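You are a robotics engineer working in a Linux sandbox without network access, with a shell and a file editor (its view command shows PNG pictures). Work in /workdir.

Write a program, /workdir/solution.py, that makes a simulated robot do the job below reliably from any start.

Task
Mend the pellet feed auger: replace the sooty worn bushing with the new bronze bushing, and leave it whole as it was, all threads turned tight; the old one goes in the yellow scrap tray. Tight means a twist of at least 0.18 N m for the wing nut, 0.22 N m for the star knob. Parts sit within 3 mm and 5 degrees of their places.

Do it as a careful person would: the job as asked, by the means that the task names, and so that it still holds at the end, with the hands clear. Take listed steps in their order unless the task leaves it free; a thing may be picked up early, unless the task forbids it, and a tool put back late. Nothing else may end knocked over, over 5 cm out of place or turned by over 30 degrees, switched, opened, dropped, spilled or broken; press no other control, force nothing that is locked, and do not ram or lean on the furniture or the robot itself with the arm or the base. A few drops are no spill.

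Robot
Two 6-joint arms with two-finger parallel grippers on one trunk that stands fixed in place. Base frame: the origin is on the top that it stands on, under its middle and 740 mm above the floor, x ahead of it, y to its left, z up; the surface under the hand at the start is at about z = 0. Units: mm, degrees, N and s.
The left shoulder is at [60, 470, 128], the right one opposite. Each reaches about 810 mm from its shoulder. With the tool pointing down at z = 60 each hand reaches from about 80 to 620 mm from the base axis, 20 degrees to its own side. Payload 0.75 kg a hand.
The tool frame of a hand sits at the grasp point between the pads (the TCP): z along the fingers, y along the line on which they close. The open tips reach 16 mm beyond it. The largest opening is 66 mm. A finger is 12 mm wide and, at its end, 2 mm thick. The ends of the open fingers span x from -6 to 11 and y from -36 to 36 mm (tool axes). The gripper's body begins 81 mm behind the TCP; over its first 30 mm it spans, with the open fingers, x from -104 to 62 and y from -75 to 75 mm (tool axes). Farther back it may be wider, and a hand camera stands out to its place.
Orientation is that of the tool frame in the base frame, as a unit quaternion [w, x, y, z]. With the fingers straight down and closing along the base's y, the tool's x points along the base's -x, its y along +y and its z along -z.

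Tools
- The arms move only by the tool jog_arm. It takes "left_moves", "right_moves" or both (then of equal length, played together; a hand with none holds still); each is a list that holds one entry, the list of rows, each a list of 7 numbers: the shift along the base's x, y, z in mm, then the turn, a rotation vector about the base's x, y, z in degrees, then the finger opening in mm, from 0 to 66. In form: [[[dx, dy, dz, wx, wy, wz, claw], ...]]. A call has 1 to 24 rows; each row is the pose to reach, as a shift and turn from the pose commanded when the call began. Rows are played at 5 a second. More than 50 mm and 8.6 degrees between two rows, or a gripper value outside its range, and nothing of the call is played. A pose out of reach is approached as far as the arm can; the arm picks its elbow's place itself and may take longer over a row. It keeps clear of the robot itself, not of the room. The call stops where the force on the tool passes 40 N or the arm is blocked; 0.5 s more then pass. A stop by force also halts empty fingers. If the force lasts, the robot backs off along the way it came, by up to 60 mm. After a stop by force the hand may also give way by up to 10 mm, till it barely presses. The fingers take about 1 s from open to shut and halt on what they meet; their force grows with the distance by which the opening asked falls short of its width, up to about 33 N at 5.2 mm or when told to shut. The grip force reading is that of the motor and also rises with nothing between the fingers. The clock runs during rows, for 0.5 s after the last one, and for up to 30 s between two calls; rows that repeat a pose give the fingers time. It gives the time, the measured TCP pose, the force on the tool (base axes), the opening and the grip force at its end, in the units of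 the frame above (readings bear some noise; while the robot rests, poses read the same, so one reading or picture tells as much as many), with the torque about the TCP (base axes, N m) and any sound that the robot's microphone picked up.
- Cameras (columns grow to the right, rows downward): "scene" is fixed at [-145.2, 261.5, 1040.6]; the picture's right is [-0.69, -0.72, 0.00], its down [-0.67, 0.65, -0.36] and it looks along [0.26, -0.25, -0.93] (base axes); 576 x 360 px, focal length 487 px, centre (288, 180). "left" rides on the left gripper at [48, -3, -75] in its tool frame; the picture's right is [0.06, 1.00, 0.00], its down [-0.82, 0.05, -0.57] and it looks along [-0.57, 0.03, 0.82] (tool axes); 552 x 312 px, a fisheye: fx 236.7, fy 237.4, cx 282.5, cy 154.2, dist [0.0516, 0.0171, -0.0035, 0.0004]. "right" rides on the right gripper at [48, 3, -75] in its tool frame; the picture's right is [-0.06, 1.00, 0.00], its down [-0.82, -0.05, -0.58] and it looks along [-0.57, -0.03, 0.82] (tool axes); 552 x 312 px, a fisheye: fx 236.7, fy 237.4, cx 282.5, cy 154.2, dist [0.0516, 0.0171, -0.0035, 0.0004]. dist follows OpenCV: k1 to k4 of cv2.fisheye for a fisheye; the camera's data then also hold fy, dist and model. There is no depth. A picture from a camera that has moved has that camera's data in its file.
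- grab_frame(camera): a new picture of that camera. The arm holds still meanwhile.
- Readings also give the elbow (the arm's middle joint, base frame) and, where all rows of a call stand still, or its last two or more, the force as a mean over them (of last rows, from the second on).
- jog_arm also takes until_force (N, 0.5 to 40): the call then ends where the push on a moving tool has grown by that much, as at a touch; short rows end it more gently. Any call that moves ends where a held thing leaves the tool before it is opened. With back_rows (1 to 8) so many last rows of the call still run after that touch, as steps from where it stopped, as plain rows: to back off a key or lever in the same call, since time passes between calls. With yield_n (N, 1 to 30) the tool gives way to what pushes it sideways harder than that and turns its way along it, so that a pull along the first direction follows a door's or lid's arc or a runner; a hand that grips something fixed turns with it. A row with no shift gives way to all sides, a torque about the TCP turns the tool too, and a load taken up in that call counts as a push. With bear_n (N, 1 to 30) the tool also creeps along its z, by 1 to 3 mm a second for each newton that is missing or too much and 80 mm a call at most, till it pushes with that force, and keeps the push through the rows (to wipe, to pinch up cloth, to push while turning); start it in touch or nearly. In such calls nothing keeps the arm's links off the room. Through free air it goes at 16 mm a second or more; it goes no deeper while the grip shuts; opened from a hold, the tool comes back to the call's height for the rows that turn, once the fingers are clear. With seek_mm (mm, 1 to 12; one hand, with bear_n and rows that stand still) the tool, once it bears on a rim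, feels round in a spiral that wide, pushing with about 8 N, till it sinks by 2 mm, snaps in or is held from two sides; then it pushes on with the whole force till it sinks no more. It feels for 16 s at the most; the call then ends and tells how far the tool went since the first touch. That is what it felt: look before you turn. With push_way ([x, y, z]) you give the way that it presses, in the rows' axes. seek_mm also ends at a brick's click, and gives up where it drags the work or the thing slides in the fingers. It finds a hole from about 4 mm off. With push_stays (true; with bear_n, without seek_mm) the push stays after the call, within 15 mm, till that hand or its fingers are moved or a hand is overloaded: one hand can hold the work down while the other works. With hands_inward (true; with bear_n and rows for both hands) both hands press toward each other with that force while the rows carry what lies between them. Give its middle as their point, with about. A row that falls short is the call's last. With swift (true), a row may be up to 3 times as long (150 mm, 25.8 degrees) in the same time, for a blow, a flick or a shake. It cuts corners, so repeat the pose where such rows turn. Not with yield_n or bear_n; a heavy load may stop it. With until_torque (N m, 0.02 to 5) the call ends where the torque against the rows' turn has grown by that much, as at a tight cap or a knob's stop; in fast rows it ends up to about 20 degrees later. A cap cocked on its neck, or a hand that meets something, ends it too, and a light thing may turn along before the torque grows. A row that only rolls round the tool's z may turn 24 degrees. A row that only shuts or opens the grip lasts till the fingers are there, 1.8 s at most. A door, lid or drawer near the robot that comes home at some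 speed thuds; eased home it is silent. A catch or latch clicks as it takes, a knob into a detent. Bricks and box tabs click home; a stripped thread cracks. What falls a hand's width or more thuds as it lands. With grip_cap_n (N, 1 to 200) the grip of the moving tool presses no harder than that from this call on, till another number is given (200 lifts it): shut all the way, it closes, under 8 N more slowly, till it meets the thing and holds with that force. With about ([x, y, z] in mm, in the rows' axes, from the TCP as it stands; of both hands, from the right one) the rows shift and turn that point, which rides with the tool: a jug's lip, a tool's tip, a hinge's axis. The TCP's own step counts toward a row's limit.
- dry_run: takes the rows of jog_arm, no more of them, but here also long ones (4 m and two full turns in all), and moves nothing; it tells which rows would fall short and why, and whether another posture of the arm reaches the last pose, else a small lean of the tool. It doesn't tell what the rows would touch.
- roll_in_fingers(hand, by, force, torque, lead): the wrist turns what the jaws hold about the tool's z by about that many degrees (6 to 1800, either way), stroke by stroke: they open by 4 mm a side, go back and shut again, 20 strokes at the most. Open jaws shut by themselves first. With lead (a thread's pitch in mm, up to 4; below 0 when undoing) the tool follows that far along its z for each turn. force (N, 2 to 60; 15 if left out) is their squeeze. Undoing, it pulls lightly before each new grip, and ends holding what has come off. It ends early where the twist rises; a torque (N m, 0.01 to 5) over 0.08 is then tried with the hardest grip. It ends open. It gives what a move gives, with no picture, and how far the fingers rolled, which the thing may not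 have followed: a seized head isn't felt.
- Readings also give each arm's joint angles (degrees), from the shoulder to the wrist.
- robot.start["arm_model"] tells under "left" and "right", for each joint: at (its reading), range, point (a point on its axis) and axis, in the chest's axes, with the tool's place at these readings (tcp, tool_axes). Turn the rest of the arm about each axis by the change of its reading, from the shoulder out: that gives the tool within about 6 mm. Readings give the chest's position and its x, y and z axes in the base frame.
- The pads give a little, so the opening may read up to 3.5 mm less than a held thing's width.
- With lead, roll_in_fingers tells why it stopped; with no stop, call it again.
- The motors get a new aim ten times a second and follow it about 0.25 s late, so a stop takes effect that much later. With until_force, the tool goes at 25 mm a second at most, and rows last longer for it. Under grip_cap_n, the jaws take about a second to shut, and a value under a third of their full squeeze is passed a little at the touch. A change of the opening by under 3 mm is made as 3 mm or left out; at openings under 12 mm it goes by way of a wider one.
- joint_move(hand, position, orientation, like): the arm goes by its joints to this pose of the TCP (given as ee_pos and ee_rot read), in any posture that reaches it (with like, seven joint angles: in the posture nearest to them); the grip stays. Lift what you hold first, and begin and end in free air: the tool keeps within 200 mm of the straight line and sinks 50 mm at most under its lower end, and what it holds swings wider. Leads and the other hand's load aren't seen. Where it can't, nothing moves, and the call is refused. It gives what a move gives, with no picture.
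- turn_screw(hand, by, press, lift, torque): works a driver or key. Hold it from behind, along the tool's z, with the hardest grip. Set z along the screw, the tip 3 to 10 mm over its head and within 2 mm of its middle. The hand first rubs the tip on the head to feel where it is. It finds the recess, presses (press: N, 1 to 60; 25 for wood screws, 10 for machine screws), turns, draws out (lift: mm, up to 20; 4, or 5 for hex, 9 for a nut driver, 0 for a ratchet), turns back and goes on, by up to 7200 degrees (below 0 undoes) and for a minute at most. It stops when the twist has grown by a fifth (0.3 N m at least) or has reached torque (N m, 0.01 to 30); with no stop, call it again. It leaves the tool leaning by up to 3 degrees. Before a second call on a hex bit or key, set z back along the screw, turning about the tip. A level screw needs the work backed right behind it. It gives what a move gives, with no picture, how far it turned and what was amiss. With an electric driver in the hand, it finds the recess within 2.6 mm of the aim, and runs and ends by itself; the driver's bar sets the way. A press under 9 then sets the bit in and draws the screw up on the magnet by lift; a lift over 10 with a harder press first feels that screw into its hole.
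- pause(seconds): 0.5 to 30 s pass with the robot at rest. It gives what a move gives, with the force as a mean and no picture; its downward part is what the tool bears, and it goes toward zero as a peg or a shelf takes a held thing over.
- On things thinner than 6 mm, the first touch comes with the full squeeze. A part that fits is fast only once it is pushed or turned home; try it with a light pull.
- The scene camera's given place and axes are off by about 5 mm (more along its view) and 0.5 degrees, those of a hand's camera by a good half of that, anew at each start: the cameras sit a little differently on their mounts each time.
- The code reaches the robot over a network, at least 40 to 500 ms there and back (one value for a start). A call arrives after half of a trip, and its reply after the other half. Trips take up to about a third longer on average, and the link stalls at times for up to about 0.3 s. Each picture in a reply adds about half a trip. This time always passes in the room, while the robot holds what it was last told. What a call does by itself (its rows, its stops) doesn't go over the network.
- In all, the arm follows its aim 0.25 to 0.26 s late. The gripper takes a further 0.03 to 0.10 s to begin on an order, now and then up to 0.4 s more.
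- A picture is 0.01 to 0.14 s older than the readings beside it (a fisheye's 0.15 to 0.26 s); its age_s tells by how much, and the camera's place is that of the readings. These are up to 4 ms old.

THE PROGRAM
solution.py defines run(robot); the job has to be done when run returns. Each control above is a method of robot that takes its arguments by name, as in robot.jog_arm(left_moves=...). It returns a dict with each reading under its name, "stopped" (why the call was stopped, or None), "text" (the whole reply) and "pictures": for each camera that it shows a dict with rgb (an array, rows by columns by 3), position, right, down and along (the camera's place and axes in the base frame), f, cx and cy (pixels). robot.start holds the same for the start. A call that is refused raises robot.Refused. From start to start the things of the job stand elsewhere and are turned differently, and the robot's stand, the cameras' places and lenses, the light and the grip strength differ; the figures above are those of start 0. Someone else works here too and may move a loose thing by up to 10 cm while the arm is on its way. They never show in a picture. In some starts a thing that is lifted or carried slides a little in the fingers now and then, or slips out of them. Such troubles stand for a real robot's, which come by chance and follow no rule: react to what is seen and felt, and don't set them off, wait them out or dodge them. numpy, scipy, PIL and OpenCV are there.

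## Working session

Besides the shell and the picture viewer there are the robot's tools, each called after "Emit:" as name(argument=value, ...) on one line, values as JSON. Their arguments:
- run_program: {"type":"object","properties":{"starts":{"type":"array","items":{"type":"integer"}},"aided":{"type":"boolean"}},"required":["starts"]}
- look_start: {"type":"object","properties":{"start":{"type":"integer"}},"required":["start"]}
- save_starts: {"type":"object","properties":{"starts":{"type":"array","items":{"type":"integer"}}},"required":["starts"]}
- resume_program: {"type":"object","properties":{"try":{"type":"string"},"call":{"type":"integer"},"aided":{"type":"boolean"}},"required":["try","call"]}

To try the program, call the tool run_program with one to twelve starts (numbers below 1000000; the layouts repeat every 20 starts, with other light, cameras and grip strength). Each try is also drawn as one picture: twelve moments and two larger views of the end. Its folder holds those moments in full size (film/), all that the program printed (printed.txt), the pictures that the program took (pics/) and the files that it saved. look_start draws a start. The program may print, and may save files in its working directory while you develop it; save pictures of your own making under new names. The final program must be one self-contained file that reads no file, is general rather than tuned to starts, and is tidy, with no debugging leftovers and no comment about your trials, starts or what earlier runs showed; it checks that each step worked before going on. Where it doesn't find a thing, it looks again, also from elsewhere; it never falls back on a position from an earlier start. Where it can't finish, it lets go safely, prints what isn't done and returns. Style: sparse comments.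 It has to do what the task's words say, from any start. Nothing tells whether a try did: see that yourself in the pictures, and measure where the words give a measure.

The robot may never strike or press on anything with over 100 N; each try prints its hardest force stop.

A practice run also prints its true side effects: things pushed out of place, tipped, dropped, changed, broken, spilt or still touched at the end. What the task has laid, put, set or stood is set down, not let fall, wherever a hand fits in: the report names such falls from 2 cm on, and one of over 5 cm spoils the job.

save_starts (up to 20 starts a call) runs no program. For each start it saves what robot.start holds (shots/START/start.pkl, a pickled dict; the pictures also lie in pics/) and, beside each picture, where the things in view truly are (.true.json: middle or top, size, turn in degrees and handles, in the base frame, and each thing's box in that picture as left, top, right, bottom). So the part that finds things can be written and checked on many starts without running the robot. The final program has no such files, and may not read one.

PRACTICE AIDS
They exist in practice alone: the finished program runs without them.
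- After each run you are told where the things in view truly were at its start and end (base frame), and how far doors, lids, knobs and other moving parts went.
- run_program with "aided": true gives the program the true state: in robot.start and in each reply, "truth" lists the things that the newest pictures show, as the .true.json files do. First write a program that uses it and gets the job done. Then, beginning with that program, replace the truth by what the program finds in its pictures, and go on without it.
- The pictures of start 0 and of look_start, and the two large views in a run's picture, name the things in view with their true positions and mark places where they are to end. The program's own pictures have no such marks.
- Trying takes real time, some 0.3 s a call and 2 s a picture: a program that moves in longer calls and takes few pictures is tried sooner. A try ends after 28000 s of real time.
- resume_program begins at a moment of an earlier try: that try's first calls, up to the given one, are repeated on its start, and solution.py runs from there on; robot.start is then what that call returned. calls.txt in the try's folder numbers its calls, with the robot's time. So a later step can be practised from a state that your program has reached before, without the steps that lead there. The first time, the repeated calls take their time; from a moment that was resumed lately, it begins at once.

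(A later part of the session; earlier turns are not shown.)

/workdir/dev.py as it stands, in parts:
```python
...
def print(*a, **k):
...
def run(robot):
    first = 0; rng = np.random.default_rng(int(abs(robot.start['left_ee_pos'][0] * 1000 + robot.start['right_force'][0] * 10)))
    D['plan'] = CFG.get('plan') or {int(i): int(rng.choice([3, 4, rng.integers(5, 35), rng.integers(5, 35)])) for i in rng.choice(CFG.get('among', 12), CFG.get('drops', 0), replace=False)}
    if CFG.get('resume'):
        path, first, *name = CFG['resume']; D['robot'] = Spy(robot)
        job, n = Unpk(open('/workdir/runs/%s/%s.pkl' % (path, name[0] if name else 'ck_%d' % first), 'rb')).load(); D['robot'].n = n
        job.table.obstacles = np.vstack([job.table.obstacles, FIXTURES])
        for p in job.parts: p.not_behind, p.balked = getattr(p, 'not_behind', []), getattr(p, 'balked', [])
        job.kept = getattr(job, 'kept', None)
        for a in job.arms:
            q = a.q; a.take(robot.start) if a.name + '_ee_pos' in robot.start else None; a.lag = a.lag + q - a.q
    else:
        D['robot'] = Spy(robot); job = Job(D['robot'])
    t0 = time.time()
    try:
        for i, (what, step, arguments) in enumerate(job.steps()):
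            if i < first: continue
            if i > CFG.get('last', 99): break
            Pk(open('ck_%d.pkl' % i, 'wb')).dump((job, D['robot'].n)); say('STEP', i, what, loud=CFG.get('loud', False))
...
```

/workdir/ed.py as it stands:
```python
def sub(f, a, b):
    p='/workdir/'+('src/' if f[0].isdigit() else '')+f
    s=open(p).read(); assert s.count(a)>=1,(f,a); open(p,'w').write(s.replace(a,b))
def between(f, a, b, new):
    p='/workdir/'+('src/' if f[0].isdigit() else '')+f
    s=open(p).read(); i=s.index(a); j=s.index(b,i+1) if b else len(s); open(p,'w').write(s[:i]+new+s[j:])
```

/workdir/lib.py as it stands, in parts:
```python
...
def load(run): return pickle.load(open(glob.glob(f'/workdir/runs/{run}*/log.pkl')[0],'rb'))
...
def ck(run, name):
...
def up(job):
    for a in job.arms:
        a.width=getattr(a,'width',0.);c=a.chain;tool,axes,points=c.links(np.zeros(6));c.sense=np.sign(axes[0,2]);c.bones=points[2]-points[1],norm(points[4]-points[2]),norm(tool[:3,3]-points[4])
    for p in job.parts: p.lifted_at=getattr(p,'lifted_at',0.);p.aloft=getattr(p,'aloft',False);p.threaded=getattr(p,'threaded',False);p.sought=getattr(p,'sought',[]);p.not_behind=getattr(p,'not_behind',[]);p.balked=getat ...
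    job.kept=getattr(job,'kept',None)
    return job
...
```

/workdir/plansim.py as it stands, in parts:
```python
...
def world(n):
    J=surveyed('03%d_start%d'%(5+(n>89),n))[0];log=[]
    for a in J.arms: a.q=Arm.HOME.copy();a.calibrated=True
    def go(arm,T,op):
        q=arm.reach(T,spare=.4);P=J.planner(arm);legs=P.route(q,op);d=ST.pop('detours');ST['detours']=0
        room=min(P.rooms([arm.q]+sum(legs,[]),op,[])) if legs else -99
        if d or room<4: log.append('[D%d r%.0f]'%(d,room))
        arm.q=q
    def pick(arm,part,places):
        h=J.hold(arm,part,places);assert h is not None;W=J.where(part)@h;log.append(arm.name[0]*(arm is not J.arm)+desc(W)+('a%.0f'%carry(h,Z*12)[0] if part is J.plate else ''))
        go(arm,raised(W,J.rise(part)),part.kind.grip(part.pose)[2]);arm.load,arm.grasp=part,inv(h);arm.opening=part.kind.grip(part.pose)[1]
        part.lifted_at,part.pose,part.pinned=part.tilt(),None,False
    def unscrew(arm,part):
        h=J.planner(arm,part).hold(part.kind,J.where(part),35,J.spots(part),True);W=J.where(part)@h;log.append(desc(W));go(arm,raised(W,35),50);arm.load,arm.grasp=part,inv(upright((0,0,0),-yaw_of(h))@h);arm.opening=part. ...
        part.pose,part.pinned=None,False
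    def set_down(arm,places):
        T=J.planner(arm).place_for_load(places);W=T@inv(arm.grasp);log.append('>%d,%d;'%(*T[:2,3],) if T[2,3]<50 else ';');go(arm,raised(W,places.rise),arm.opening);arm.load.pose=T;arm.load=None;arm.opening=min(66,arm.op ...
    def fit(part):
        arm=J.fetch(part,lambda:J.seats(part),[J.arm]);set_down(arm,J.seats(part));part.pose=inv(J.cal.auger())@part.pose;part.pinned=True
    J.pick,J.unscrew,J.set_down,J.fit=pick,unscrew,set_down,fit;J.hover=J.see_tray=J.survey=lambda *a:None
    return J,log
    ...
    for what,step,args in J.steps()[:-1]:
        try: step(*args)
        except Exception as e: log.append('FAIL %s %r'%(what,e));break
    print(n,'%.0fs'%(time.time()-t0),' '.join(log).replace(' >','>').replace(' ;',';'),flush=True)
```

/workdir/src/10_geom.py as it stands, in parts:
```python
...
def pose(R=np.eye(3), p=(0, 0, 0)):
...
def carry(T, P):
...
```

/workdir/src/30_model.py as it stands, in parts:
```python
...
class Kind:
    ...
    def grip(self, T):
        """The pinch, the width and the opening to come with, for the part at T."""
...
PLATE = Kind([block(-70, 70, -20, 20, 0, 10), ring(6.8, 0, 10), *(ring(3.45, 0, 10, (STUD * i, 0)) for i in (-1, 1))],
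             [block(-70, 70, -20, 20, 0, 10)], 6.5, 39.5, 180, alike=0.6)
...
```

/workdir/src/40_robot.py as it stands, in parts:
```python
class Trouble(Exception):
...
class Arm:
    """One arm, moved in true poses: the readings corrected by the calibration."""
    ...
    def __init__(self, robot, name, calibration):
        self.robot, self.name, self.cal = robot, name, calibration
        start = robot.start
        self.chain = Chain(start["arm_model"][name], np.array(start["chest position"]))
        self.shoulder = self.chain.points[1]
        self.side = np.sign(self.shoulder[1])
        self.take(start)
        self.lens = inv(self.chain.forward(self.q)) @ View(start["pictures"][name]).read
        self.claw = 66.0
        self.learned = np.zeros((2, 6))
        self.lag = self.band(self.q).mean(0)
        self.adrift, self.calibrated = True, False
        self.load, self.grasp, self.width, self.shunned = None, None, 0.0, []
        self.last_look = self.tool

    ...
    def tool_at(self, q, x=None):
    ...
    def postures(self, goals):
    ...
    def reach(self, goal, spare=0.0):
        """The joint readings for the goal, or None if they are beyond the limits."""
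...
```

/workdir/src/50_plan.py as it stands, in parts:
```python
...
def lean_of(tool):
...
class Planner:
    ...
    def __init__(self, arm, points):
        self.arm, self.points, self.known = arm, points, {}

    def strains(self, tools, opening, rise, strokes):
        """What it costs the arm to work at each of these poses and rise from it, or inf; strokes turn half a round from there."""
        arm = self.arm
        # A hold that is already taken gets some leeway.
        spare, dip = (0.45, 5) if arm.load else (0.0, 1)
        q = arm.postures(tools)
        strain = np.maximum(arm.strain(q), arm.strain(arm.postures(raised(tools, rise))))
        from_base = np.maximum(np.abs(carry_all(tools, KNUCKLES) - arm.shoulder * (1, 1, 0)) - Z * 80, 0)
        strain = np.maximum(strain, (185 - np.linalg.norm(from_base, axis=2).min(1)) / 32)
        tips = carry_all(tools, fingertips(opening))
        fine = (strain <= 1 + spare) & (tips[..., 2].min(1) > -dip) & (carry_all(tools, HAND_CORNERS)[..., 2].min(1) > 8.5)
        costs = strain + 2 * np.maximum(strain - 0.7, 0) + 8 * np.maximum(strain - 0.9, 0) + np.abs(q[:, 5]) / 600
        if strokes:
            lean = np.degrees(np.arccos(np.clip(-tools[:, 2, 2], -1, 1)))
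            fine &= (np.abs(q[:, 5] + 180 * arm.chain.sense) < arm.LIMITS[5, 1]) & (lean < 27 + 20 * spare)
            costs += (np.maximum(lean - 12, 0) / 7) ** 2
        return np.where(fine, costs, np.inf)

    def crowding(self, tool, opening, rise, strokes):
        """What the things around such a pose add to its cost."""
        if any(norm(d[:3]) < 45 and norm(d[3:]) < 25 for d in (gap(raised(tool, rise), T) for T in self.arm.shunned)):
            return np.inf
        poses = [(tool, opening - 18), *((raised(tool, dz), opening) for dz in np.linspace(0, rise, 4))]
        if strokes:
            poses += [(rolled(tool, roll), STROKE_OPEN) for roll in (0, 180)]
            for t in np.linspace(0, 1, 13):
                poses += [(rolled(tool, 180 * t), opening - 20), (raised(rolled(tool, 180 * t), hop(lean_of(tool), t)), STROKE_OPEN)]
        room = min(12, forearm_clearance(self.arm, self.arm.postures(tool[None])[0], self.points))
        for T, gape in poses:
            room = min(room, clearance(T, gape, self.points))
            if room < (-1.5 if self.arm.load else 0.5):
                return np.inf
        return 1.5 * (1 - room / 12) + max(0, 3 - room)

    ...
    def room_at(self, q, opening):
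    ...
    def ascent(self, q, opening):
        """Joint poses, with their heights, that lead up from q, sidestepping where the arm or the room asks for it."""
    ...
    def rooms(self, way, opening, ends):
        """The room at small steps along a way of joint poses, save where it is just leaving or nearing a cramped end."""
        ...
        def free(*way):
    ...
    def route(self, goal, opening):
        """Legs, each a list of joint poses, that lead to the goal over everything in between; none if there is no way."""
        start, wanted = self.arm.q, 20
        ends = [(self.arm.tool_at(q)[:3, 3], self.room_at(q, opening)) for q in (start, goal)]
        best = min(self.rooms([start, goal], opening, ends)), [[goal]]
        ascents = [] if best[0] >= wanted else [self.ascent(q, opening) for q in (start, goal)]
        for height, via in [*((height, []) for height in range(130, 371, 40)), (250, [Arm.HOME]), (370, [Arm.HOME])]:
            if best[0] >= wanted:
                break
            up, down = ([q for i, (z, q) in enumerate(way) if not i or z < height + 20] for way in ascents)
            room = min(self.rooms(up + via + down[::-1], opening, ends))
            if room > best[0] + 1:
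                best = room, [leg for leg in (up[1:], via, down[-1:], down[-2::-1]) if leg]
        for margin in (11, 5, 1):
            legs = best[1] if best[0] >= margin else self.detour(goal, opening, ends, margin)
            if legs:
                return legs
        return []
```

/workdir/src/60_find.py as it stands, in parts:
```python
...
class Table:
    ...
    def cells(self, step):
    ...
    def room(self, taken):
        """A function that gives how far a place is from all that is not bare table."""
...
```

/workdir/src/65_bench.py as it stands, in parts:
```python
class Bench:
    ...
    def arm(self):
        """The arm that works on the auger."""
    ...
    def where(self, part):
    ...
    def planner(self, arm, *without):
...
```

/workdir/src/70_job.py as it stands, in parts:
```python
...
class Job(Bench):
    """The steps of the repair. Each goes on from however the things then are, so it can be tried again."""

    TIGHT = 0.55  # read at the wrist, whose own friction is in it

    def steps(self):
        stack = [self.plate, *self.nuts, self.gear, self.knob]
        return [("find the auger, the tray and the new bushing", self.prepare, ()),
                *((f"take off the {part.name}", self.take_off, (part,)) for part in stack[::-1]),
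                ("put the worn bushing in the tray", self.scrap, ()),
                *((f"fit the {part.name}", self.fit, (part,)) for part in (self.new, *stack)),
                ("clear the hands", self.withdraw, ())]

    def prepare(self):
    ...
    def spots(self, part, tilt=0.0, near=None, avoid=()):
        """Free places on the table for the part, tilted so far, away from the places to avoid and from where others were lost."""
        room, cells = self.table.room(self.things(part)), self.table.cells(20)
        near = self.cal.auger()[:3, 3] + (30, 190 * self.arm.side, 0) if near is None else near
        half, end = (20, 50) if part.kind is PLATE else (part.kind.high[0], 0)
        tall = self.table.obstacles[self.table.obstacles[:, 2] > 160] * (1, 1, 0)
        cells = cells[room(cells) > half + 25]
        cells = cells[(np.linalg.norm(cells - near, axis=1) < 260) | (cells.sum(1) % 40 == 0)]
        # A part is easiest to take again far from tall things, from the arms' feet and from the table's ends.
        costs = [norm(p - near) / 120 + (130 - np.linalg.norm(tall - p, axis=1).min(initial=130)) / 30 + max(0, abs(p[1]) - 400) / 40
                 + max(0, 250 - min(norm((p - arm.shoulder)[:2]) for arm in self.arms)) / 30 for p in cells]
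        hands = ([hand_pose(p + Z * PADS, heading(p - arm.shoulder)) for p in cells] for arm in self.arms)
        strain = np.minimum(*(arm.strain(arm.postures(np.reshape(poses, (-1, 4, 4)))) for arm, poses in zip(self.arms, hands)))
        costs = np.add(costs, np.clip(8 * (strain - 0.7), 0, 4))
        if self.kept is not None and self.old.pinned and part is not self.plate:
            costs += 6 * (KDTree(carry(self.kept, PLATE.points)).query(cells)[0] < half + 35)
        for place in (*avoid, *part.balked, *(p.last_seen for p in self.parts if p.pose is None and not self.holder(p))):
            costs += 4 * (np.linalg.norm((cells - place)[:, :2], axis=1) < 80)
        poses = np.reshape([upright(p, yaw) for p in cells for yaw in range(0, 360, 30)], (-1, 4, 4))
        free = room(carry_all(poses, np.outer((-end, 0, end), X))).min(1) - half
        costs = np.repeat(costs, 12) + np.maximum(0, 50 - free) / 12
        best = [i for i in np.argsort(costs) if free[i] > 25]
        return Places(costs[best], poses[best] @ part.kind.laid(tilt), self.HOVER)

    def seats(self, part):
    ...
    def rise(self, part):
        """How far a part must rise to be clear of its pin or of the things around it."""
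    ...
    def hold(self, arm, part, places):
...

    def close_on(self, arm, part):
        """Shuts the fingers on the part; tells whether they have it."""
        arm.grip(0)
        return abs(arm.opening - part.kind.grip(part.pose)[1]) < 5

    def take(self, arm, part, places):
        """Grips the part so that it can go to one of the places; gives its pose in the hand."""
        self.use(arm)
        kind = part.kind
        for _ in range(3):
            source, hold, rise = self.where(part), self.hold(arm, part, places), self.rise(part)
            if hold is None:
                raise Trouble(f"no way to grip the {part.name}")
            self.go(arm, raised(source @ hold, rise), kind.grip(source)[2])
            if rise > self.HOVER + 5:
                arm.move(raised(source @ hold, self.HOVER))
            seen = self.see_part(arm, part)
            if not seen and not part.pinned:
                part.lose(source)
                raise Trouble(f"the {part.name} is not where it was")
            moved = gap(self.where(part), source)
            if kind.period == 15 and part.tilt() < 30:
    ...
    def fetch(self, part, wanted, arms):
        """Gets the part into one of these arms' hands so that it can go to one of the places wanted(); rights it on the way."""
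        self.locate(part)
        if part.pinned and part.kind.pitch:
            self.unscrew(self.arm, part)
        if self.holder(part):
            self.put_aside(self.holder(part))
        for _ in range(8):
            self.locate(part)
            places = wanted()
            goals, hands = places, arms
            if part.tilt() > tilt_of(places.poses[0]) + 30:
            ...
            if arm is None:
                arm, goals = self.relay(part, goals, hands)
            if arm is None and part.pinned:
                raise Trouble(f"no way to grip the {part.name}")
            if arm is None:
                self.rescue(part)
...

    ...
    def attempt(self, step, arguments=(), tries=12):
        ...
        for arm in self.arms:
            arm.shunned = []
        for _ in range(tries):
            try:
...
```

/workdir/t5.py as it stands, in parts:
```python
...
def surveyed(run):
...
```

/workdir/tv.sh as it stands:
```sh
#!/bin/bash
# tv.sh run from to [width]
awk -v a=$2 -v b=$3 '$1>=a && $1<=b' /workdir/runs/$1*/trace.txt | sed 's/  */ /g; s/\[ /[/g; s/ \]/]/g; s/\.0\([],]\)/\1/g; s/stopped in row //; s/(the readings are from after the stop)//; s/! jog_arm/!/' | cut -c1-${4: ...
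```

View /tmp/a.png

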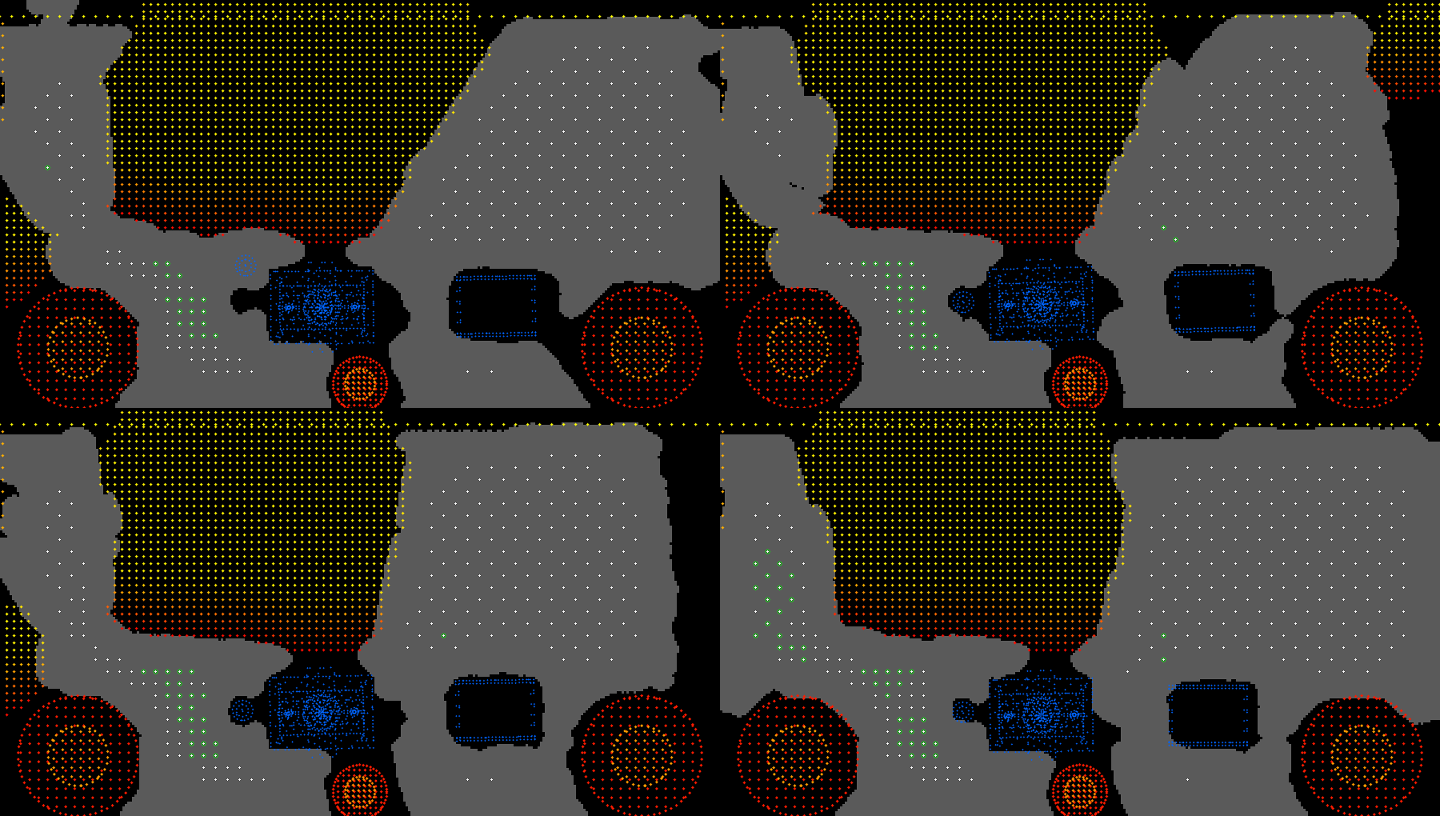

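```bash
cd /workdir && cat > t50.py <<'EOF'
from lib import *
for run in sys.argv[1:]:
  for step,name in ((1,'knob'),(2,'gear'),(3,1),(4,0)):
    job=ck(run,'ck_%d'%step);arm=job.arm;part=getattr(job,name) if isinstance(name,str) else job.nuts[name]
    spots=job.spots(part);pl=job.planner(arm,part);hold=pl.hold(part.kind,job.where(part),job.rise(part),spots,strokes=part.kind.pitch>0)
    tools=spots.poses@hold;op=part.kind.grip(part.pose)[2];s=pl.strains(tools,op,35,False)
    best={}
    for i in np.argsort(s+spots.costs):
        k=tuple(spots.poses[i,:2,3].round().astype(int))
        if not np.isfinite(s[i]): break
        if k in best: continue
        c=pl.crowding(tools[i],op,35,False)
        if np.isfinite(c): best[k]=(s[i]+spots.costs[i]+c,spots.costs[i],s[i],c)
    print(run,part.name,'lean %.0f'%lean_of(hold),len(best),' '.join('%d,%d:%.1f(%.1f+%.1f+%.1f)'%(*k,*v) for k,v in sorted(best.items(),key=lambda kv:kv[1][0])[:12]))
EOF
python3 t50.py 064_start1112 064_start1092; grep "part knob\|part gear\|part nut" runs/064_start1092/trace.txt | cut -c1-70 | head -12; ./tv.sh 064_start1112 348 352 200;  ./tv.sh 064_start1112 420 428 200
```

```text
064_start1112 star knob lean 18 36 200,360:5.1(4.0+1.1+0.0) 180,300:7.9(7.8+0.0+0.0) 220,380:7.9(5.2+1.7+1.1) 120,280:8.2(8.1+0.1+0.1) 180,260:8.3(7.5+0.7+0.0) 180,280:8.3(7.2+0.0+1.1) 260,-140:8.4(4.7+1.5+2.2) 180,320:8.6(8.5+0.0+0.0) 120,260:9.0(8.7+0.1+0.2) 220,360:9.0(5.5+0.4+3.1) 200,260:9.1(9.0+0.1+0.0) 120,300:9.3(8.8+0.0+0.5)
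064_start1112 drive gear lean 12 8 240,-120:8.1(5.0+0.8+2.3) 80,260:12.9(12.8+0.1+0.0) 80,280:13.4(12.7+0.7+0.0) 100,280:13.4(13.0+0.4+0.0) 80,240:13.5(13.3+0.1+0.0) 100,260:13.6(13.5+0.1+0.0) 100,300:14.2(13.6+0.6+0.0) 80,300:15.5(14.3+1.0+0.3)
064_start1112 second wing nut lean 18 19 200,360:6.4(5.6+0.7+0.1) 120,260:9.6(8.8+0.1+0.8) 120,280:10.2(9.4+0.1+0.8) 120,300:10.9(10.4+0.0+0.5) 60,220:11.6(11.5+0.1+0.0) 60,240:11.7(11.5+0.2+0.0) 80,260:12.0(12.0+0.1+0.0) 60,260:12.2(12.2+0.1+0.0) 100,280:12.5(12.4+0.1+0.0) 100,260:12.6(12.6+0.1+0.0) 80,280:13.0(12.7+0.4+0.0) 60,280:13.4(12.8+0.5+0.0)
064_start1112 first wing nut lean 6 5 120,260:8.9(8.8+0.1+0.0) 140,260:9.5(8.9+0.1+0.6) 120,280:9.8(9.4+0.4+0.0) 100,260:12.9(12.6+0.3+0.0) 100,280:14.1(12.4+0.7+1.0)
064_start1092 star knob lean 12 29 240,-120:6.3(4.3+0.9+1.1) 180,280:7.2(7.1+0.1+0.0) 180,260:7.5(7.3+0.3+0.0) 160,280:7.7(7.4+0.0+0.3) 180,300:7.9(7.8+0.1+0.0) 160,300:8.2(8.1+0.0+0.1) 200,240:8.3(8.1+0.2+0.0) 140,300:8.8(8.5+0.2+0.0) 200,280:8.9(8.3+0.1+0.5) 200,220:9.0(8.8+0.2+0.0) 120,280:9.0(8.2+0.0+0.8) 200,300:9.2(8.5+0.1+0.6)
064_start1092 drive gear lean 12 6 240,-120:6.1(5.3+0.7+0.2) 120,300:11.6(10.9+0.7+0.0) 80,260:13.4(13.1+0.3+0.0) 100,280:13.5(13.1+0.4+0.0) 80,280:13.6(12.7+0.9+0.0) 100,300:15.6(14.4+1.0+0.2)
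064_start1092 second wing nut lean 18 23 200,360:5.3(4.3+0.7+0.3) 200,220:9.4(8.9+0.2+0.3) 120,260:9.7(9.2+0.1+0.4) 120,280:10.0(9.4+0.1+0.6) 120,300:10.5(10.0+0.0+0.5) 200,340:11.9(11.1+0.2+0.6) 60,240:11.9(11.7+0.2+0.0) 80,260:12.3(12.2+0.1+0.0) 60,260:12.5(12.2+0.3+0.0) 100,280:12.6(12.4+0.1+0.0) 60,220:12.7(12.2+0.6+0.0) 80,240:12.8(12.7+0.1+0.0)
064_start1092 first wing nut lean 6 5 200,220:9.3(8.9+0.2+0.2) 120,260:9.3(9.2+0.1+0.0) 120,280:9.7(9.4+0.4+0.0) 100,260:13.3(13.0+0.4+0.0) 100,280:14.3(12.4+0.8+1.1)
43 74s   pic 12 part knob [132.3  64.4 149.9] y91 t0 T0 moved [-0.2  0
104 199s   pic 15 part knob [187.5 282.4  -2.4] y-150 t0 T0 moved [-2.
108 206s   pic 16 part gear [131.9  63.8 135.5] y92 t0 T0 moved [-0.4 
123 226s   pic 19 part gear [ 239.  -120.8    0.4] y180 t0 T0 moved [ 
127 235s   pic 20 part nut [134.1   9.3 116.5] y91 t0 T0 moved [  0.2 
172 329s   pic 21 part nut [134.8   9.2 124. ] y164 t0 T0 moved [  0.8
177 339s   pic 22 part nut [134.5   9.  121.5] y164 t0 T0 moved [  0.1
186 349s   pic 23 part nut [134.6   9.1 121.4] y164 t0 T0 moved [  0.2
206 376s   pic 26 part nut [200.2 361.1  -0.1] y-120 t0 T0 moved [ 0.2
210 384s   pic 27 part nut [131.8 119.7 116.7] y91 t0 T0 moved [  0.  
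267 498s   pic 30 part nut [117.9 261.7  -0.6] y-1 t0 T0 moved [-0.1  
499 1090s   pic 65 part nut [114.3 259.2  -0.6] y-2 t0 T0 moved [ 0.5 
348 740s pic 46 part plate [358.3 519.2 0.9] y-0 t0 T0 moved [-0.4 -0.3 0.9 -0. -0. 0.] n 2 share 1.00 [([371, 514, 5], 179, 0)]
348 740s STEP 6 put the worn bushing in the tray
349 762s MISHAP 6 the arm finds no way to a pose
350 779s mv [361.8 520.8 77.8] y1 t13 err [-0.8 -0.9 -0.5 -0.2 -0.1 -0.2] op 53.90 F [0.3 -0.3 -6.5] tw 0.02
351 780s mv [360.9 520.7 97.4] y1 t13 err [-0.9 -0.1 -0.4 0.1 0. 0.2] op 53.90 F [1. 0.4 -6.1] tw 0.03
352 782s mv [360.2 521.1 116.4] y1 t13 err [-0.7 0.4 -1. 0.1 0. 0.2] op 53.90 F [0.7 -0.8 -6.3] tw -0.00
420 913s mv [360.8 518.1 20.9] y-0 t14 err [-0.5 0.3 0.6 -0.1 0.3 -0.3] op 59.40 F [-5.9 1.5 12.7] tw -0.26
421 914s shut retainer plate 40.00
422 916s mv [361.4 512.7 53.1] y-0 t13 err [-0.6 0.1 -1.8 -0.1 0.2 0.4] op 40.00 F [0.3 -1.1 -7.9] tw -0.03
424 917s pic 57 held plate [-1.5 -0.7 20.3] y1 t13 T167 moved [-0.5 -0.1 -0.2 0.5 -0. 0.4] n 1 share 1.00 [([371, 509, 39], 179, 0)]
425 940s MISHAP 8 the arm finds no way to a pose
426 956s mv [363.5 512.2 75.] y1 t13 err [-0.7 0.4 -1. 0.1 0.2 0.3] op 40.00 F [0.6 0.2 -8.7] tw -0.00
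427 957s mv [363.1 511.9 94.1] y1 t13 err [-0.4 -0.4 -0.9 -0.2 0.1 -0.] op 40.00 F [0.6 0.5 -6.1] tw -0.02
428 958s mv [362.3 511.3 112.4] y1 t13 err [-0.8 -0.6 -1.7 -0. 0.1 0.3] op 40.00 F [0.6 1.5 -8.] tw -0.02
```

```bash
cd /workdir && ./tv.sh 064_start1112 337 343 120; ./tv.sh 064_start1112 352 358 120; ./tv.sh 064_start1112 411 416 120; cat > t51.py <<'EOF'
from lib import *
import time
for name,part in (('mis_349','old'),('mis_425','plate')):
    job=ck('064_start1112',name);arm=job.arm;goal=arm.shunned[-1];q=arm.reach(goal,spare=.4);pl=job.planner(arm)
    print(name,'from',arm.q.round(),'to',q.round(),goal[:3,3].round(),'load',arm.load and arm.load.name,'rooms',pl.room_at(arm.q,arm.opening),pl.room_at(q,arm.opening))
    for qq in (arm.q,q): print(' ascent',[(arm.tool_at(a)[:3,3].round().tolist(),round(pl.room_at(a,arm.opening))) for z,a in pl.ascent(qq,arm.opening)])
    for k in range(3):
        t=time.time();legs=pl.route(q,arm.opening);print(' legs',[[a.round().tolist() for a in l] for l in legs],'%.0fs'%(time.time()-t))
EOF
python3 t51.py
```

```text
337 707s pic 44 held plate [-2.8 -0.7 19.7] y1 t13 T167 moved [-1.2 -0. -0.2 0.4 0.4 0.4] n 1 share 0.96 [([138, 61, 178
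338 724s mv [131.5 68. 310.8] y91 t13 err [-0.4 1.1 -2.4 0.5 0. 0.4] op 40.00 F [-3.2 9.5 -8.3] tw -0.01
339 728s mv [392.7 538.3 330.9] y0 t13 err [4.8 0.9 -4.1 -0.2 0.3 -0.] op 39.90 F [1. -0.1 -3.7] tw -0.02
340 731s mv [360. 517.9 55.9] y0 t13 err [-1.3 -0.6 1.1 0.1 0.3 0.1] op 39.90 F [1.4 0.4 3.6] tw 0.04
342 732s pic 45 held plate [-2.8 -0.7 19.8] y1 t13 T167 moved [0.1 -0.1 0.1 -0.1 -0.3 -0.] n 1 share 1.00 [([371, 514, 4
343 735s mv [361.1 518.1 27.4] y0 t14 err [-0.3 -0.5 0.5 -0.1 0.3 0.1] op 39.90 F [2.2 0.9 2.5] tw -0.01
352 782s mv [360.2 521.1 116.4] y1 t13 err [-0.7 0.4 -1. 0.1 0. 0.2] op 53.90 F [0.7 -0.8 -6.3] tw -0.00
353 783s mv [359.6 521.1 135.2] y1 t13 err [-0.7 0. -1.1 0.1 0. 0.2] op 53.90 F [0.3 0.7 -6.6] tw -0.01
354 784s mv [358.9 520.4 155.5] y1 t13 err [-0.7 -0.8 0.2 -0.1 0. -0.] op 53.90 F [0. -0.2 -6.2] tw -0.01
355 786s mv [358.5 520.2 173.3] y1 t13 err [-0.5 -0.1 -2.2 -0.1 0.1 0.1] op 53.90 F [1.1 -0.8 -5.5] tw 0.00
357 792s mv [367.1 537.6 332.1] y1 t12 err [-0.4 0.7 -2. -0.1 -0.2 -0.1] op 50.90 F [-8.3 -2.6 -8.6] tw -0.05
358 797s mv [129.2 71.8 323.] y76 t36 err [-0.6 1.7 0.2 -0.1 -0.3 -0.1] op 50.90 F [2.9 -8.5 5.5] tw -0.05
411 885s pic 55 auger True 0.92 corr [-0.1 -0.1 -0.3 -0. 0. -0.] at [129.5 62.9 147.1] y15 t12
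411 885s pic 55 part bushing [127.6 62.7 82.5] y-119 t0 T0 moved [-0.2 -0.5 0.5 0.1 -0. 0.] n 1 share 1.00 [([135, 59, 9
411 885s STEP 8 fit the retainer plate
412 899s mv [128.7 63.1 306.8] y16 t12 err [-1.4 0.3 -0.1 0. 0.2 0.] op 59.70 F [-3.7 11.9 -8.7] tw 0.01
413 903s mv [377.3 552.5 297.] y1 t13 err [0.1 1.6 0.8 -0. -0.1 0.2] op 59.70 F [12. 2.9 6.5] tw -0.00
414 906s mv [362. 517.7 56.1] y-0 t14 err [1. -0.3 -0. 0. 0.3 -0.4] op 59.70 F [0.6 0.1 4.3] tw -0.04
416 907s pic 56 part plate [358.8 519. 0.1] y-0 t0 T0 moved [0.4 -0.1 -0.8 -0. -0. -0.] n 2 share 1.00 [([371, 514, 5], 
mis_349 from [ -6.   7. 117.  -4.  63.   3.] to [ 69. -11. 117.  38.  40. -51.] [130.  71. 206.] load None rooms -0.3240711664069522 22.880448731432605
 ascent [([363.0, 522.0, 58.0], 0), ([363.0, 522.0, 98.0], -2), ([363.0, 522.0, 138.0], 5), ([371.0, 538.0, 178.0], 10), ([371.0, 538.0, 218.0], 22), ([371.0, 538.0, 258.0], 27), ([371.0, 538.0, 298.0], 52), ([371.0, 538.0, 338.0], 68), ([353.0, 536.0, 378.0], 144)]
 ascent [([130.0, 71.0, 206.0], 23), ([130.0, 71.0, 246.0], 51), ([130.0, 70.0, 286.0], 86), ([130.0, 70.0, 326.0], 98), ([130.0, 70.0, 367.0], 109)]
 legs [] 14s
 legs [] 14s
 legs [] 15s
mis_425 from [ -4.   7. 117.  -3.  63.   4.] to [ 76.   3.  94.  12.  69. 169.] [129.  66. 196.] load retainer plate rooms 0.8159354027862378 12.080777022029995
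 ascent [([364.0, 512.0, 56.0], 1), ([364.0, 512.0, 96.0], -1), ([372.0, 528.0, 136.0], 3), ([372.0, 528.0, 176.0], 8), ([373.0, 528.0, 216.0], 12), ([383.0, 514.0, 256.0], 26), ([384.0, 514.0, 296.0], 27), ([384.0, 514.0, 336.0], 44), ([348.0, 511.0, 376.0], 151)]
 ascent [([129.0, 66.0, 196.0], 12), ([129.0, 66.0, 236.0], 52), ([129.0, 66.0, 276.0], 103), ([129.0, 66.0, 316.0], 115), ([129.0, 66.0, 356.0], 138)]
 legs [] 19s
 legs [] 20s
 legs [] 20s
```

```bash
cd /workdir && cat > a.py <<'EOF'
from ed import *
f='70_job.py'
sub(f,"(20, 50) if part.kind is PLATE","(20, 56) if part.kind is PLATE")
sub(f,"cells = cells[room(cells) > half + 25]","cells = cells[room(cells) > half + self.SPACING]")
sub(f,"costs += 6 * (KDTree(carry(self.kept, PLATE.points)).query(cells)[0] < half + 35)","costs += 0.7 * np.clip(half + 28 - KDTree(carry(self.kept, PLATE.points)).query(cells)[0], 0, 24)")
sub(f,"np.outer((-end, 0, end), X)","np.outer(np.linspace(-end, end, 5), X)")
sub(f,"np.maximum(0, 50 - free) / 12","np.maximum(0, 50 - free) / 12 + np.maximum(0, 25 - free) / 5")
sub(f,"if free[i] > 25]","if free[i] > self.SPACING]")
sub(f,'''whose own friction is in it
''','''whose own friction is in it
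    SPACING = 15  # the least that is left around a part on the table
''')
sub('50_plan.py','''                return legs
        return []
''','''                return legs
        # The way out of a cramped pose, or into it, need not be roomier than that pose.
        return best[1] if best[0] > min(room for _, room in ends) - 4 else []
''')
sub('plansim.py',"J=surveyed('03%d_start%d'%(5+(n>89),n))[0];log=[]","J=surveyed('03%d_start%d'%(5+(n>89),n))[0] if n<1000 else ck('06[2-9]_start%d'%n,'ck_1');log=[]")
EOF
python3 a.py && (timeout 570 python3 plansim.py 1112 1072 1060 1100 > /tmp/p1.txt 2>&1 & timeout 570 python3 plansim.py 1092 1132 1080 1120 1012 > /tmp/p2.txt 2>&1; wait; cat /tmp/p1.txt /tmp/p2.txt)
```

```text
1112 57s -14/-18>180,340; 46/-12>240,-120; [D0 r2] -14/-18 [D0 r2]>60,220; 1/-24>220,380; -89/12c-6a0>140,280; -104/42>129,-215; 135/-18; 180/12c-6a0; -120/-24; 30/-18; 135/-12 [D0 r2]; [D0 r2] -90/-18;
1072 79s 1/-12>200,200; 46/-18>200,360; -14/-18>240,-160; 16/-12>200,-81; -89/18c-6a0>140,280; -104/42>135,-201; 90/-12; 180/18c-6a0; -60/-2; FAIL fit the second wing nut AttributeError("'FakeRobot' object has no attribute 'jog_arm'")
1060 54s -15/-12 [D1 r21]>260,420; -45/-18>60,220; 15/-12>320,480; -45/-12>240,220; -90/6c-6a0>180,300; 90/-42>136,-213; 75/-12; 180/6c-6a0; 150/-12; 90/-12; 15/-18; 60/-12;
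1100 44s -15/-12>260,380; 45/-12>300,500; 15/-12>240,220; -15/-6>120,240; -90/0c-6a0>200,300; -90/42>140,-207; 75/-12; 180/0c-6a0; -0/-6; 150/-12; 15/-12; -120/-12;
1092 54s 1/-12>200,200; -134/12>240,-120; -14/-18>180,340; 16/-18>60,220; -89/18c-6a0>140,280; -104/42>137,-200; 90/-12; 180/18c-6a0; 30/-18; -90/-18; -45/12; 90/-12;
1132 47s 1/-12>200,200; 46/-18>200,360; -14/-18>300,500; 16/-6>360,520; 91/-18c6a0>120,280; -104/42>127,-201; 75/-18; -0/-18c6a0; 120/-6; 90/-18; -105/-18; 90/-12;
1080 43s -15/-12>240,340; 45/-12>260,440; 15/-12>240,260; -15/-6>320,520; 90/-6c6a0>120,260; 90/-42>137,-215; 75/-12; 30/-6c6a0; 30/-6; 180/-12; 45/-12; -120/-12;
1120 49s -15/-12>260,380; 45/-12>280,480; 15/-12>240,220; -15/-6>120,240; -90/6c-6a0>180,300; 90/-42>137,-216; 75/-12; 180/6c-6a0; -0/-6; 150/-12; 30/-12; -120/-12;
1012 69s 1/-12>200,200; 46/-18>200,360; -14/-18>60,220; 16/-12>220,-140; -89/18c-6a0>140,280; -104/42>130,-203; 60/-18; 180/18c-6a0; FAIL fit the first wing nut AttributeError("'FakeRobot' object has no attribute 'jog_arm'")
```

```bash
cd /workdir && cat > a.py <<'EOF'
from ed import *
f='50_plan.py'
sub(f,'''        self.arm, self.points, self.known = arm, points, {}
''','''        self.arm, self.points, self.known = arm, points, {}
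        # There is some leeway, at a cost, for a hold that is already taken and where no other is found.
        self.lenient = arm.lenient or arm.load is not None
''')
sub(f,'''        arm = self.arm
        # A hold that is already taken gets some leeway.
        spare, dip = (0.45, 5) if arm.load else (0.0, 1)
''','''        arm, (spare, dip) = self.arm, (0.4, 5) if self.lenient else (0.0, 1)
''')
sub(f,"8 * np.maximum(strain - 0.9, 0) + np.abs","8 * np.maximum(strain - 0.9, 0) + 3 * (strain > 1) + np.abs")
sub(f,"(-1.5 if self.arm.load else 0.5)","(-1.5 if self.lenient else 0.5)")
sub(f,"+ max(0, 3 - room)","+ max(0, 3 - room) + 3 * (room < 0.5)")
sub('40_robot.py',"self.load, self.grasp, self.width, self.shunned = None, None, 0.0, []","self.load, self.grasp, self.width, self.shunned, self.lenient = None, None, 0.0, [], False")
f='70_job.py'
sub(f,'''            if arm is None and part.pinned:
                raise''','''            if arm is None and self.relax():
                continue
            if arm is None and part.pinned:
                raise''')
sub(f,'''    def close_on(self''','''    def relax(self):
        """Gives the plans of this step some leeway; tells whether they had none yet."""
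        strict = not self.arm.lenient
        for arm in self.arms:
            arm.lenient = True
        return strict

    def close_on(self''')
sub(f,'''            if hold is None:
                raise Trouble(f"no way to grip''','''            if hold is None:
                self.relax()
                raise Trouble(f"no way to grip''')
sub(f,'''        if hold is None:
            raise Trouble(f"no way to turn''','''        if hold is None:
            self.relax()
            raise Trouble(f"no way to turn''')
sub(f,"            arm.shunned = []\n","            arm.shunned, arm.lenient = [], False\n")
sub('lib.py',"a.width=getattr(a,'width',0.);","a.width=getattr(a,'width',0.);a.lenient=getattr(a,'lenient',False);")
sub('dev.py',"        for a in job.arms:\n            q = a.q;","        for a in job.arms:\n            a.lenient = False; q = a.q;")
sub('plansim.py',"        try: step(*args)\n","        for a in J.arms: a.lenient=False\n        try: step(*args);log.append('L'*J.arm.lenient)\n")
sub('plansim.py',"' '.join(log)","' '.join(filter(None,log))")
EOF
python3 a.py && cat > t52.py <<'EOF'
from lib import *
import time
job=ck('064_start1092','ck_8');arm=job.arm;part=job.plate
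for lenient in (False,True):
    arm.lenient=lenient;t=time.time();h=job.hold(arm,part,job.seats(part));print(lenient,h is not None and (lean_of(h),arm.postures((part.pose@h)[None]).round()),time.time()-t)
for name,part in (('mis_349','old'),('mis_425','plate')):
    job=ck('064_start1112',name);arm=job.arm;goal=arm.shunned[-1];q=arm.reach(goal,spare=.4);pl=job.planner(arm)
    legs=pl.route(q,arm.opening);print(' legs',[[a.round().tolist() for a in l] for l in legs])
EOF
(timeout 570 python3 plansim.py 1112 1072 1060 1012 > /tmp/p1.txt 2>&1 & (python3 t52.py; timeout 400 python3 plansim.py 1092 1020 1040) > /tmp/p2.txt 2>&1; wait; cat /tmp/p1.txt /tmp/p2.txt)
```

```text
1112 59s -14/-18>180,340; 46/-12>240,-120; [D0 r2] -14/-18 [D0 r2]>60,220; 1/-24>220,380; -89/12c-6a0>140,280; -104/42>129,-215; 135/-18; 180/12c-6a0; -120/-24; 30/-18; 135/-12 [D0 r2]; [D0 r2] -90/-18;
1072 90s 1/-12>200,200; 46/-18>200,360; -14/-18>340,500; [D2 r1] 16/-12 [D2 r1]>200,-81; -89/18c-6a0>140,280; -104/42>135,-201; 90/-12; 180/18c-6a0; -60/-2; -0/-18 [D2 r1]; [D2 r1] L -105/-18; 90/-12;
1060 55s -15/-12>260,420; -45/-18>60,220; 15/-12>320,480; -45/-12>240,220; -90/6c-6a0>180,300; 90/-42>136,-213; 75/-12; 180/6c-6a0; 150/-12; 90/-12; 15/-18; 60/-12;
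1012 37s 1/-12>200,200; 46/-18>200,360; -14/-18>60,220; 16/-12>200,-81; -89/18c-6a0>140,280; -104/42>130,-203; 60/-18; 180/18c-6a0; -60/-2; 30/-18; -105/-18; 90/-12;
False False 0.17492914199829102
True (np.float64(41.99999999999997), array([[ 73.,  62.,  38., -10.,  36.,  23.]])) 0.18824052810668945
 legs [[[-6.0, 3.0, 114.0, -4.0, 71.0, 2.0], [-6.0, -0.0, 109.0, -4.0, 78.0, 1.0], [-8.0, -0.0, 101.0, -4.0, 86.0, -2.0], [-8.0, -1.0, 95.0, -4.0, 93.0, -3.0], [-8.0, -1.0, 87.0, -4.0, 101.0, -4.0], [-8.0, 0.0, 78.0, -5.0, 109.0, -5.0], [-8.0, 3.0, 67.0, -5.0, 117.0, -7.0]], [[68.0, -13.0, 96.0, 29.0, 60.0, -36.0]], [[68.0, -13.0, 104.0, 31.0, 53.0, -40.0], [68.0, -13.0, 111.0, 34.0, 46.0, -45.0], [69.0, -11.0, 117.0, 38.0, 40.0, -51.0]]]
 legs []
1092 53s 1/-12>200,200; -134/12>240,-120; -14/-18>180,340; 16/-18>60,220; -89/18c-6a0>140,280; -104/42>137,-200; 90/-12; 180/18c-6a0; 30/-18; -90/-18; -45/12; 90/-12;
1020 38s -15/-12>240,380; 45/-12>280,480; 15/-12>80,240; -15/-6>240,220; 90/-6c6a0>180,300; 90/-42>136,-215; 75/-12; -0/-6c6a0; 180/-6; -0/-12; 30/-12; -90/-12;
1040 44s -15/-12>260,360; 45/-12>280,460; 15/-12>240,200; -45/-12>80,220; 90/-6c6a0>180,280; 90/-42>137,-217; 90/-12; -0/-6c6a0; -0/-12; 150/-12; 30/-12; -120/-12;
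```

```bash
cd /workdir && cat > t52.py <<'EOF'
from lib import *
job=ck('064_start1112','mis_425');arm=job.arm;goal=arm.shunned[-1];q=arm.reach(goal,spare=.4);pl=job.planner(arm);op=arm.opening
ends=[(arm.tool_at(a)[:3,3],pl.room_at(a,op)) for a in (arm.q,q)];asc=[pl.ascent(a,op) for a in (arm.q,q)]
for height,via in [(330,[]),(370,[]),(370,[Arm.HOME])]:
    up,down=([a for i,(z,a) in enumerate(w) if not i or z<height+20] for w in asc);way=up+via+down[::-1]
    print(height,[(arm.tool_at(a)[:3,3].round().astype(int).tolist(),round(min(min(pl.rooms([a,b],op,ends)),99),1)) for a,b in zip(way,way[1:])])
EOF
python3 t52.py
```

```text
330 [([364, 512, 56], np.float64(-0.6)), ([364, 512, 96], np.float64(-3.5)), ([372, 528, 136], np.float64(3.1)), ([372, 528, 176], np.float64(8.3)), ([373, 528, 216], np.float64(8.6)), ([383, 514, 256], 99), ([384, 514, 296], 99), ([384, 514, 336], np.float64(20.3)), ([129, 66, 316], 99), ([129, 66, 276], 99), ([129, 66, 236], 99)]
370 [([364, 512, 56], np.float64(-0.6)), ([364, 512, 96], np.float64(-3.5)), ([372, 528, 136], np.float64(3.1)), ([372, 528, 176], np.float64(8.3)), ([373, 528, 216], np.float64(8.6)), ([383, 514, 256], 99), ([384, 514, 296], 99), ([384, 514, 336], 99), ([348, 511, 376], 99), ([129, 66, 356], 99), ([129, 66, 316], 99), ([129, 66, 276], 99), ([129, 66, 236], 99)]
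370 [([364, 512, 56], np.float64(-0.6)), ([364, 512, 96], np.float64(-3.5)), ([372, 528, 136], np.float64(3.1)), ([372, 528, 176], np.float64(8.3)), ([373, 528, 216], np.float64(8.6)), ([383, 514, 256], 99), ([384, 514, 296], 99), ([384, 514, 336], 99), ([348, 511, 376], 99), ([320, 478, 349], 99), ([129, 66, 356], 99), ([129, 66, 316], 99), ([129, 66, 276], 99), ([129, 66, 236], 99)]
```

```bash
cd /workdir && cat > a.py <<'EOF'
from ed import *
sub('50_plan.py',"min(room for _, room in ends) - 4 else []","min(room for _, room in ends) - (7 if self.lenient else 3) else []")
sub('70_job.py','''        strict = not self.arm.lenient
        for arm in self.arms:
            arm.lenient = True
        return strict
''','''        strict = [arm for arm in self.arms if not arm.lenient]
        for arm in strict:
            arm.shunned, arm.lenient = [], True
        return bool(strict)
''')
EOF
python3 a.py; grep -n "MISHAP\|held gear\|gate\|STEP 11\|part gear" runs/064_start1132/trace.txt | sed 's/  */ /g' | cut -c1-210 | sed -n '/STEP 11/,$p' | head -50
```

```text
485:488 1019s STEP 11 fit the drive gear
489:494 1033s pic 52 part gear [300.7 500.6 -1.9] y60 t0 T0 moved [ 2.2 -0.3 -1.9 -0. 0. 5.1] n 6 share 1.00 [([312.0, 495.0, 7.0], -122.0, 0)]
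493:499 1040s pic 53 held gear [-1.5 0.2 18.3] y-45 t12 T168 moved [-0.2 0.2 -0.7 0.3 -0. -0.1] n 1 share 0.94 [([312.0, 494.0, 41.0], -121.0, 0)]
498:504 1052s pic 54 held gear [-2.3 0.2 19.3] y-44 t12 T168 moved [-0.8 0.1 1. -0.1 -0.6 0.1] n 1 share 0.57 [([135.0, 59.0, 181.0], -90.0, 5)]
499:504 1052s pic 54 held gear [-2.3 0.3 19.2] y-44 t12 T168 moved [ 1.3 0.1 0.9 -0.1 -0.6 0.1] n 5 share 0.57 [([135.0, 59.0, 181.0], -90.0, 5)]
500:504 1052s pic 54 held gear [-2.3 0.2 19.3] y-44 t12 T168 moved [ 3.2 0.1 1. -0.1 -0.6 0.1] n 6 share 0.57 [([135.0, 59.0, 181.0], -90.0, 5)]
501:504 1052s pic 54 held gear [-0.9 0.1 21.7] y-45 t5 T175 moved [ 5.4 -0.1 3.7 0.1 14.3 0.2] n 24 share 0.98 [([135.0, 59.0, 181.0], -90.0, 5)]
502:504 1052s MISHAP 11 the drive gear is askew in the fingers
506:509 1062s pic 55 held gear [-1.3 0.2 22.2] y-45 t6 T174 moved [-0.4 0.1 0.5 -0.3 -0.3 -0.1] n 1 share 0.98 [([168.0, 277.0, 43.0], 119.0, 1)]
512:516 1070s pic 56 part gear [159.8 279.6 -1.5] y-60 t0 T0 moved [-1.6 0.3 -1.5 0. -0. 5. ] n 6 share 0.99 [([169.0, 276.0, 7.0], 119.0, 0)]
516:521 1080s pic 57 part gear [160.9 281.7 -1.3] y-60 t0 T0 moved [ 2.2 0.1 -1.3 -0. -0. 5. ] n 6 share 0.99 [([169.0, 276.0, 7.0], 119.0, 0)]
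521:524 1086s MISHAP 11 the drive gear slipped out of the fingers
526:530 1095s pic 58 part gear [130.2 64.1 150.7] y91 t0 T0 moved [ 1.1 0.5 0.7 -0. 0. 4.7] n 6 share 0.20 [([170.0, 276.0, 7.0], 120.0, 0)]
529:533 1100s pic 59 part gear [128.6 63.9 149.6] y85 t0 T0 moved [-0.4 0.2 -0.4 0. -0. -0.7] n 6 share 0.21 [([170.0, 276.0, 7.0], 120.0, 0)]
571:585 1216s pic 72 part gear [160.5 279.9 -1.8] y1 t0 T0 moved [ 2.3 1.2 -1.8 0. -0. 5.3] n 6 share 0.97 [([170.0, 276.0, 7.0], 120.0, 0)]
575:590 1223s pic 73 held gear [-1.8 0.2 18.2] y-90 t12 T168 moved [ 0.1 0.2 -0.2 -0.2 0.3 -0.3] n 1 share 0.95 [([169.0, 276.0, 42.0], 120.0, 0)]
578:591 1227s MISHAP 11 the drive gear slipped out of the fingers
584:598 1237s pic 74 part gear [130. 63.6 149.8] y91 t0 T0 moved [ 0.9 -0.1 -0.2 -0. 0. 4.6] n 6 share 0.18 [([223.0, 276.0, 7.0], 121.0, 0)]
587:601 1242s pic 75 part gear [128.8 64.1 149.7] y86 t0 T0 moved [-0.3 0.4 -0.3 0. -0. -0.3] n 6 share 0.21 [([223.0, 276.0, 7.0], 121.0, 0)]
722:773 1616s pic 118 part gear [211.6 279.9 -1.6] y1 t0 T0 moved [-2. -1.5 -1.6 -0. 0. 5.5] n 6 share 0.88 [([223.0, 276.0, 7.0], 121.0, 0)]
728:780 1624s pic 119 held gear [-0.5 0.3 19.4] y-166 t12 T168 moved [ 0.9 0.3 -0.4 -0. 0.1 0.2] n 1 share 0.94 [([222.0, 274.0, 43.0], 120.0, 0)]
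732:784 1634s pic 120 held gear [-0.2 0.2 18.8] y-166 t11 T169 moved [ 0.3 -0. -0.5 -0. 0.2 -0. ] n 1 share 0.95 [([135.0, 58.0, 184.0], -45.0, 1)]
736:787 1638s gate passed [-0.1 -0.8] 0.90 next [ 0. -0.3]
739:789 1641s gate passed [-0.2 -0.6] 0.40 next [ 0. -0.3]
744:794 1647s pic 121 part gear [126.5 63.1 134.7] y-165 t0 T0 moved [ 0.5 -0. -1.3 -0. 0.1 -0.1] n 3 share 1.00 [([135.0, 59.0, 143.0], -45.0, 0)]
762:812 1673s gate passed [-0.5 -0.5] 0.70 next [-0.3 -0.3]
```

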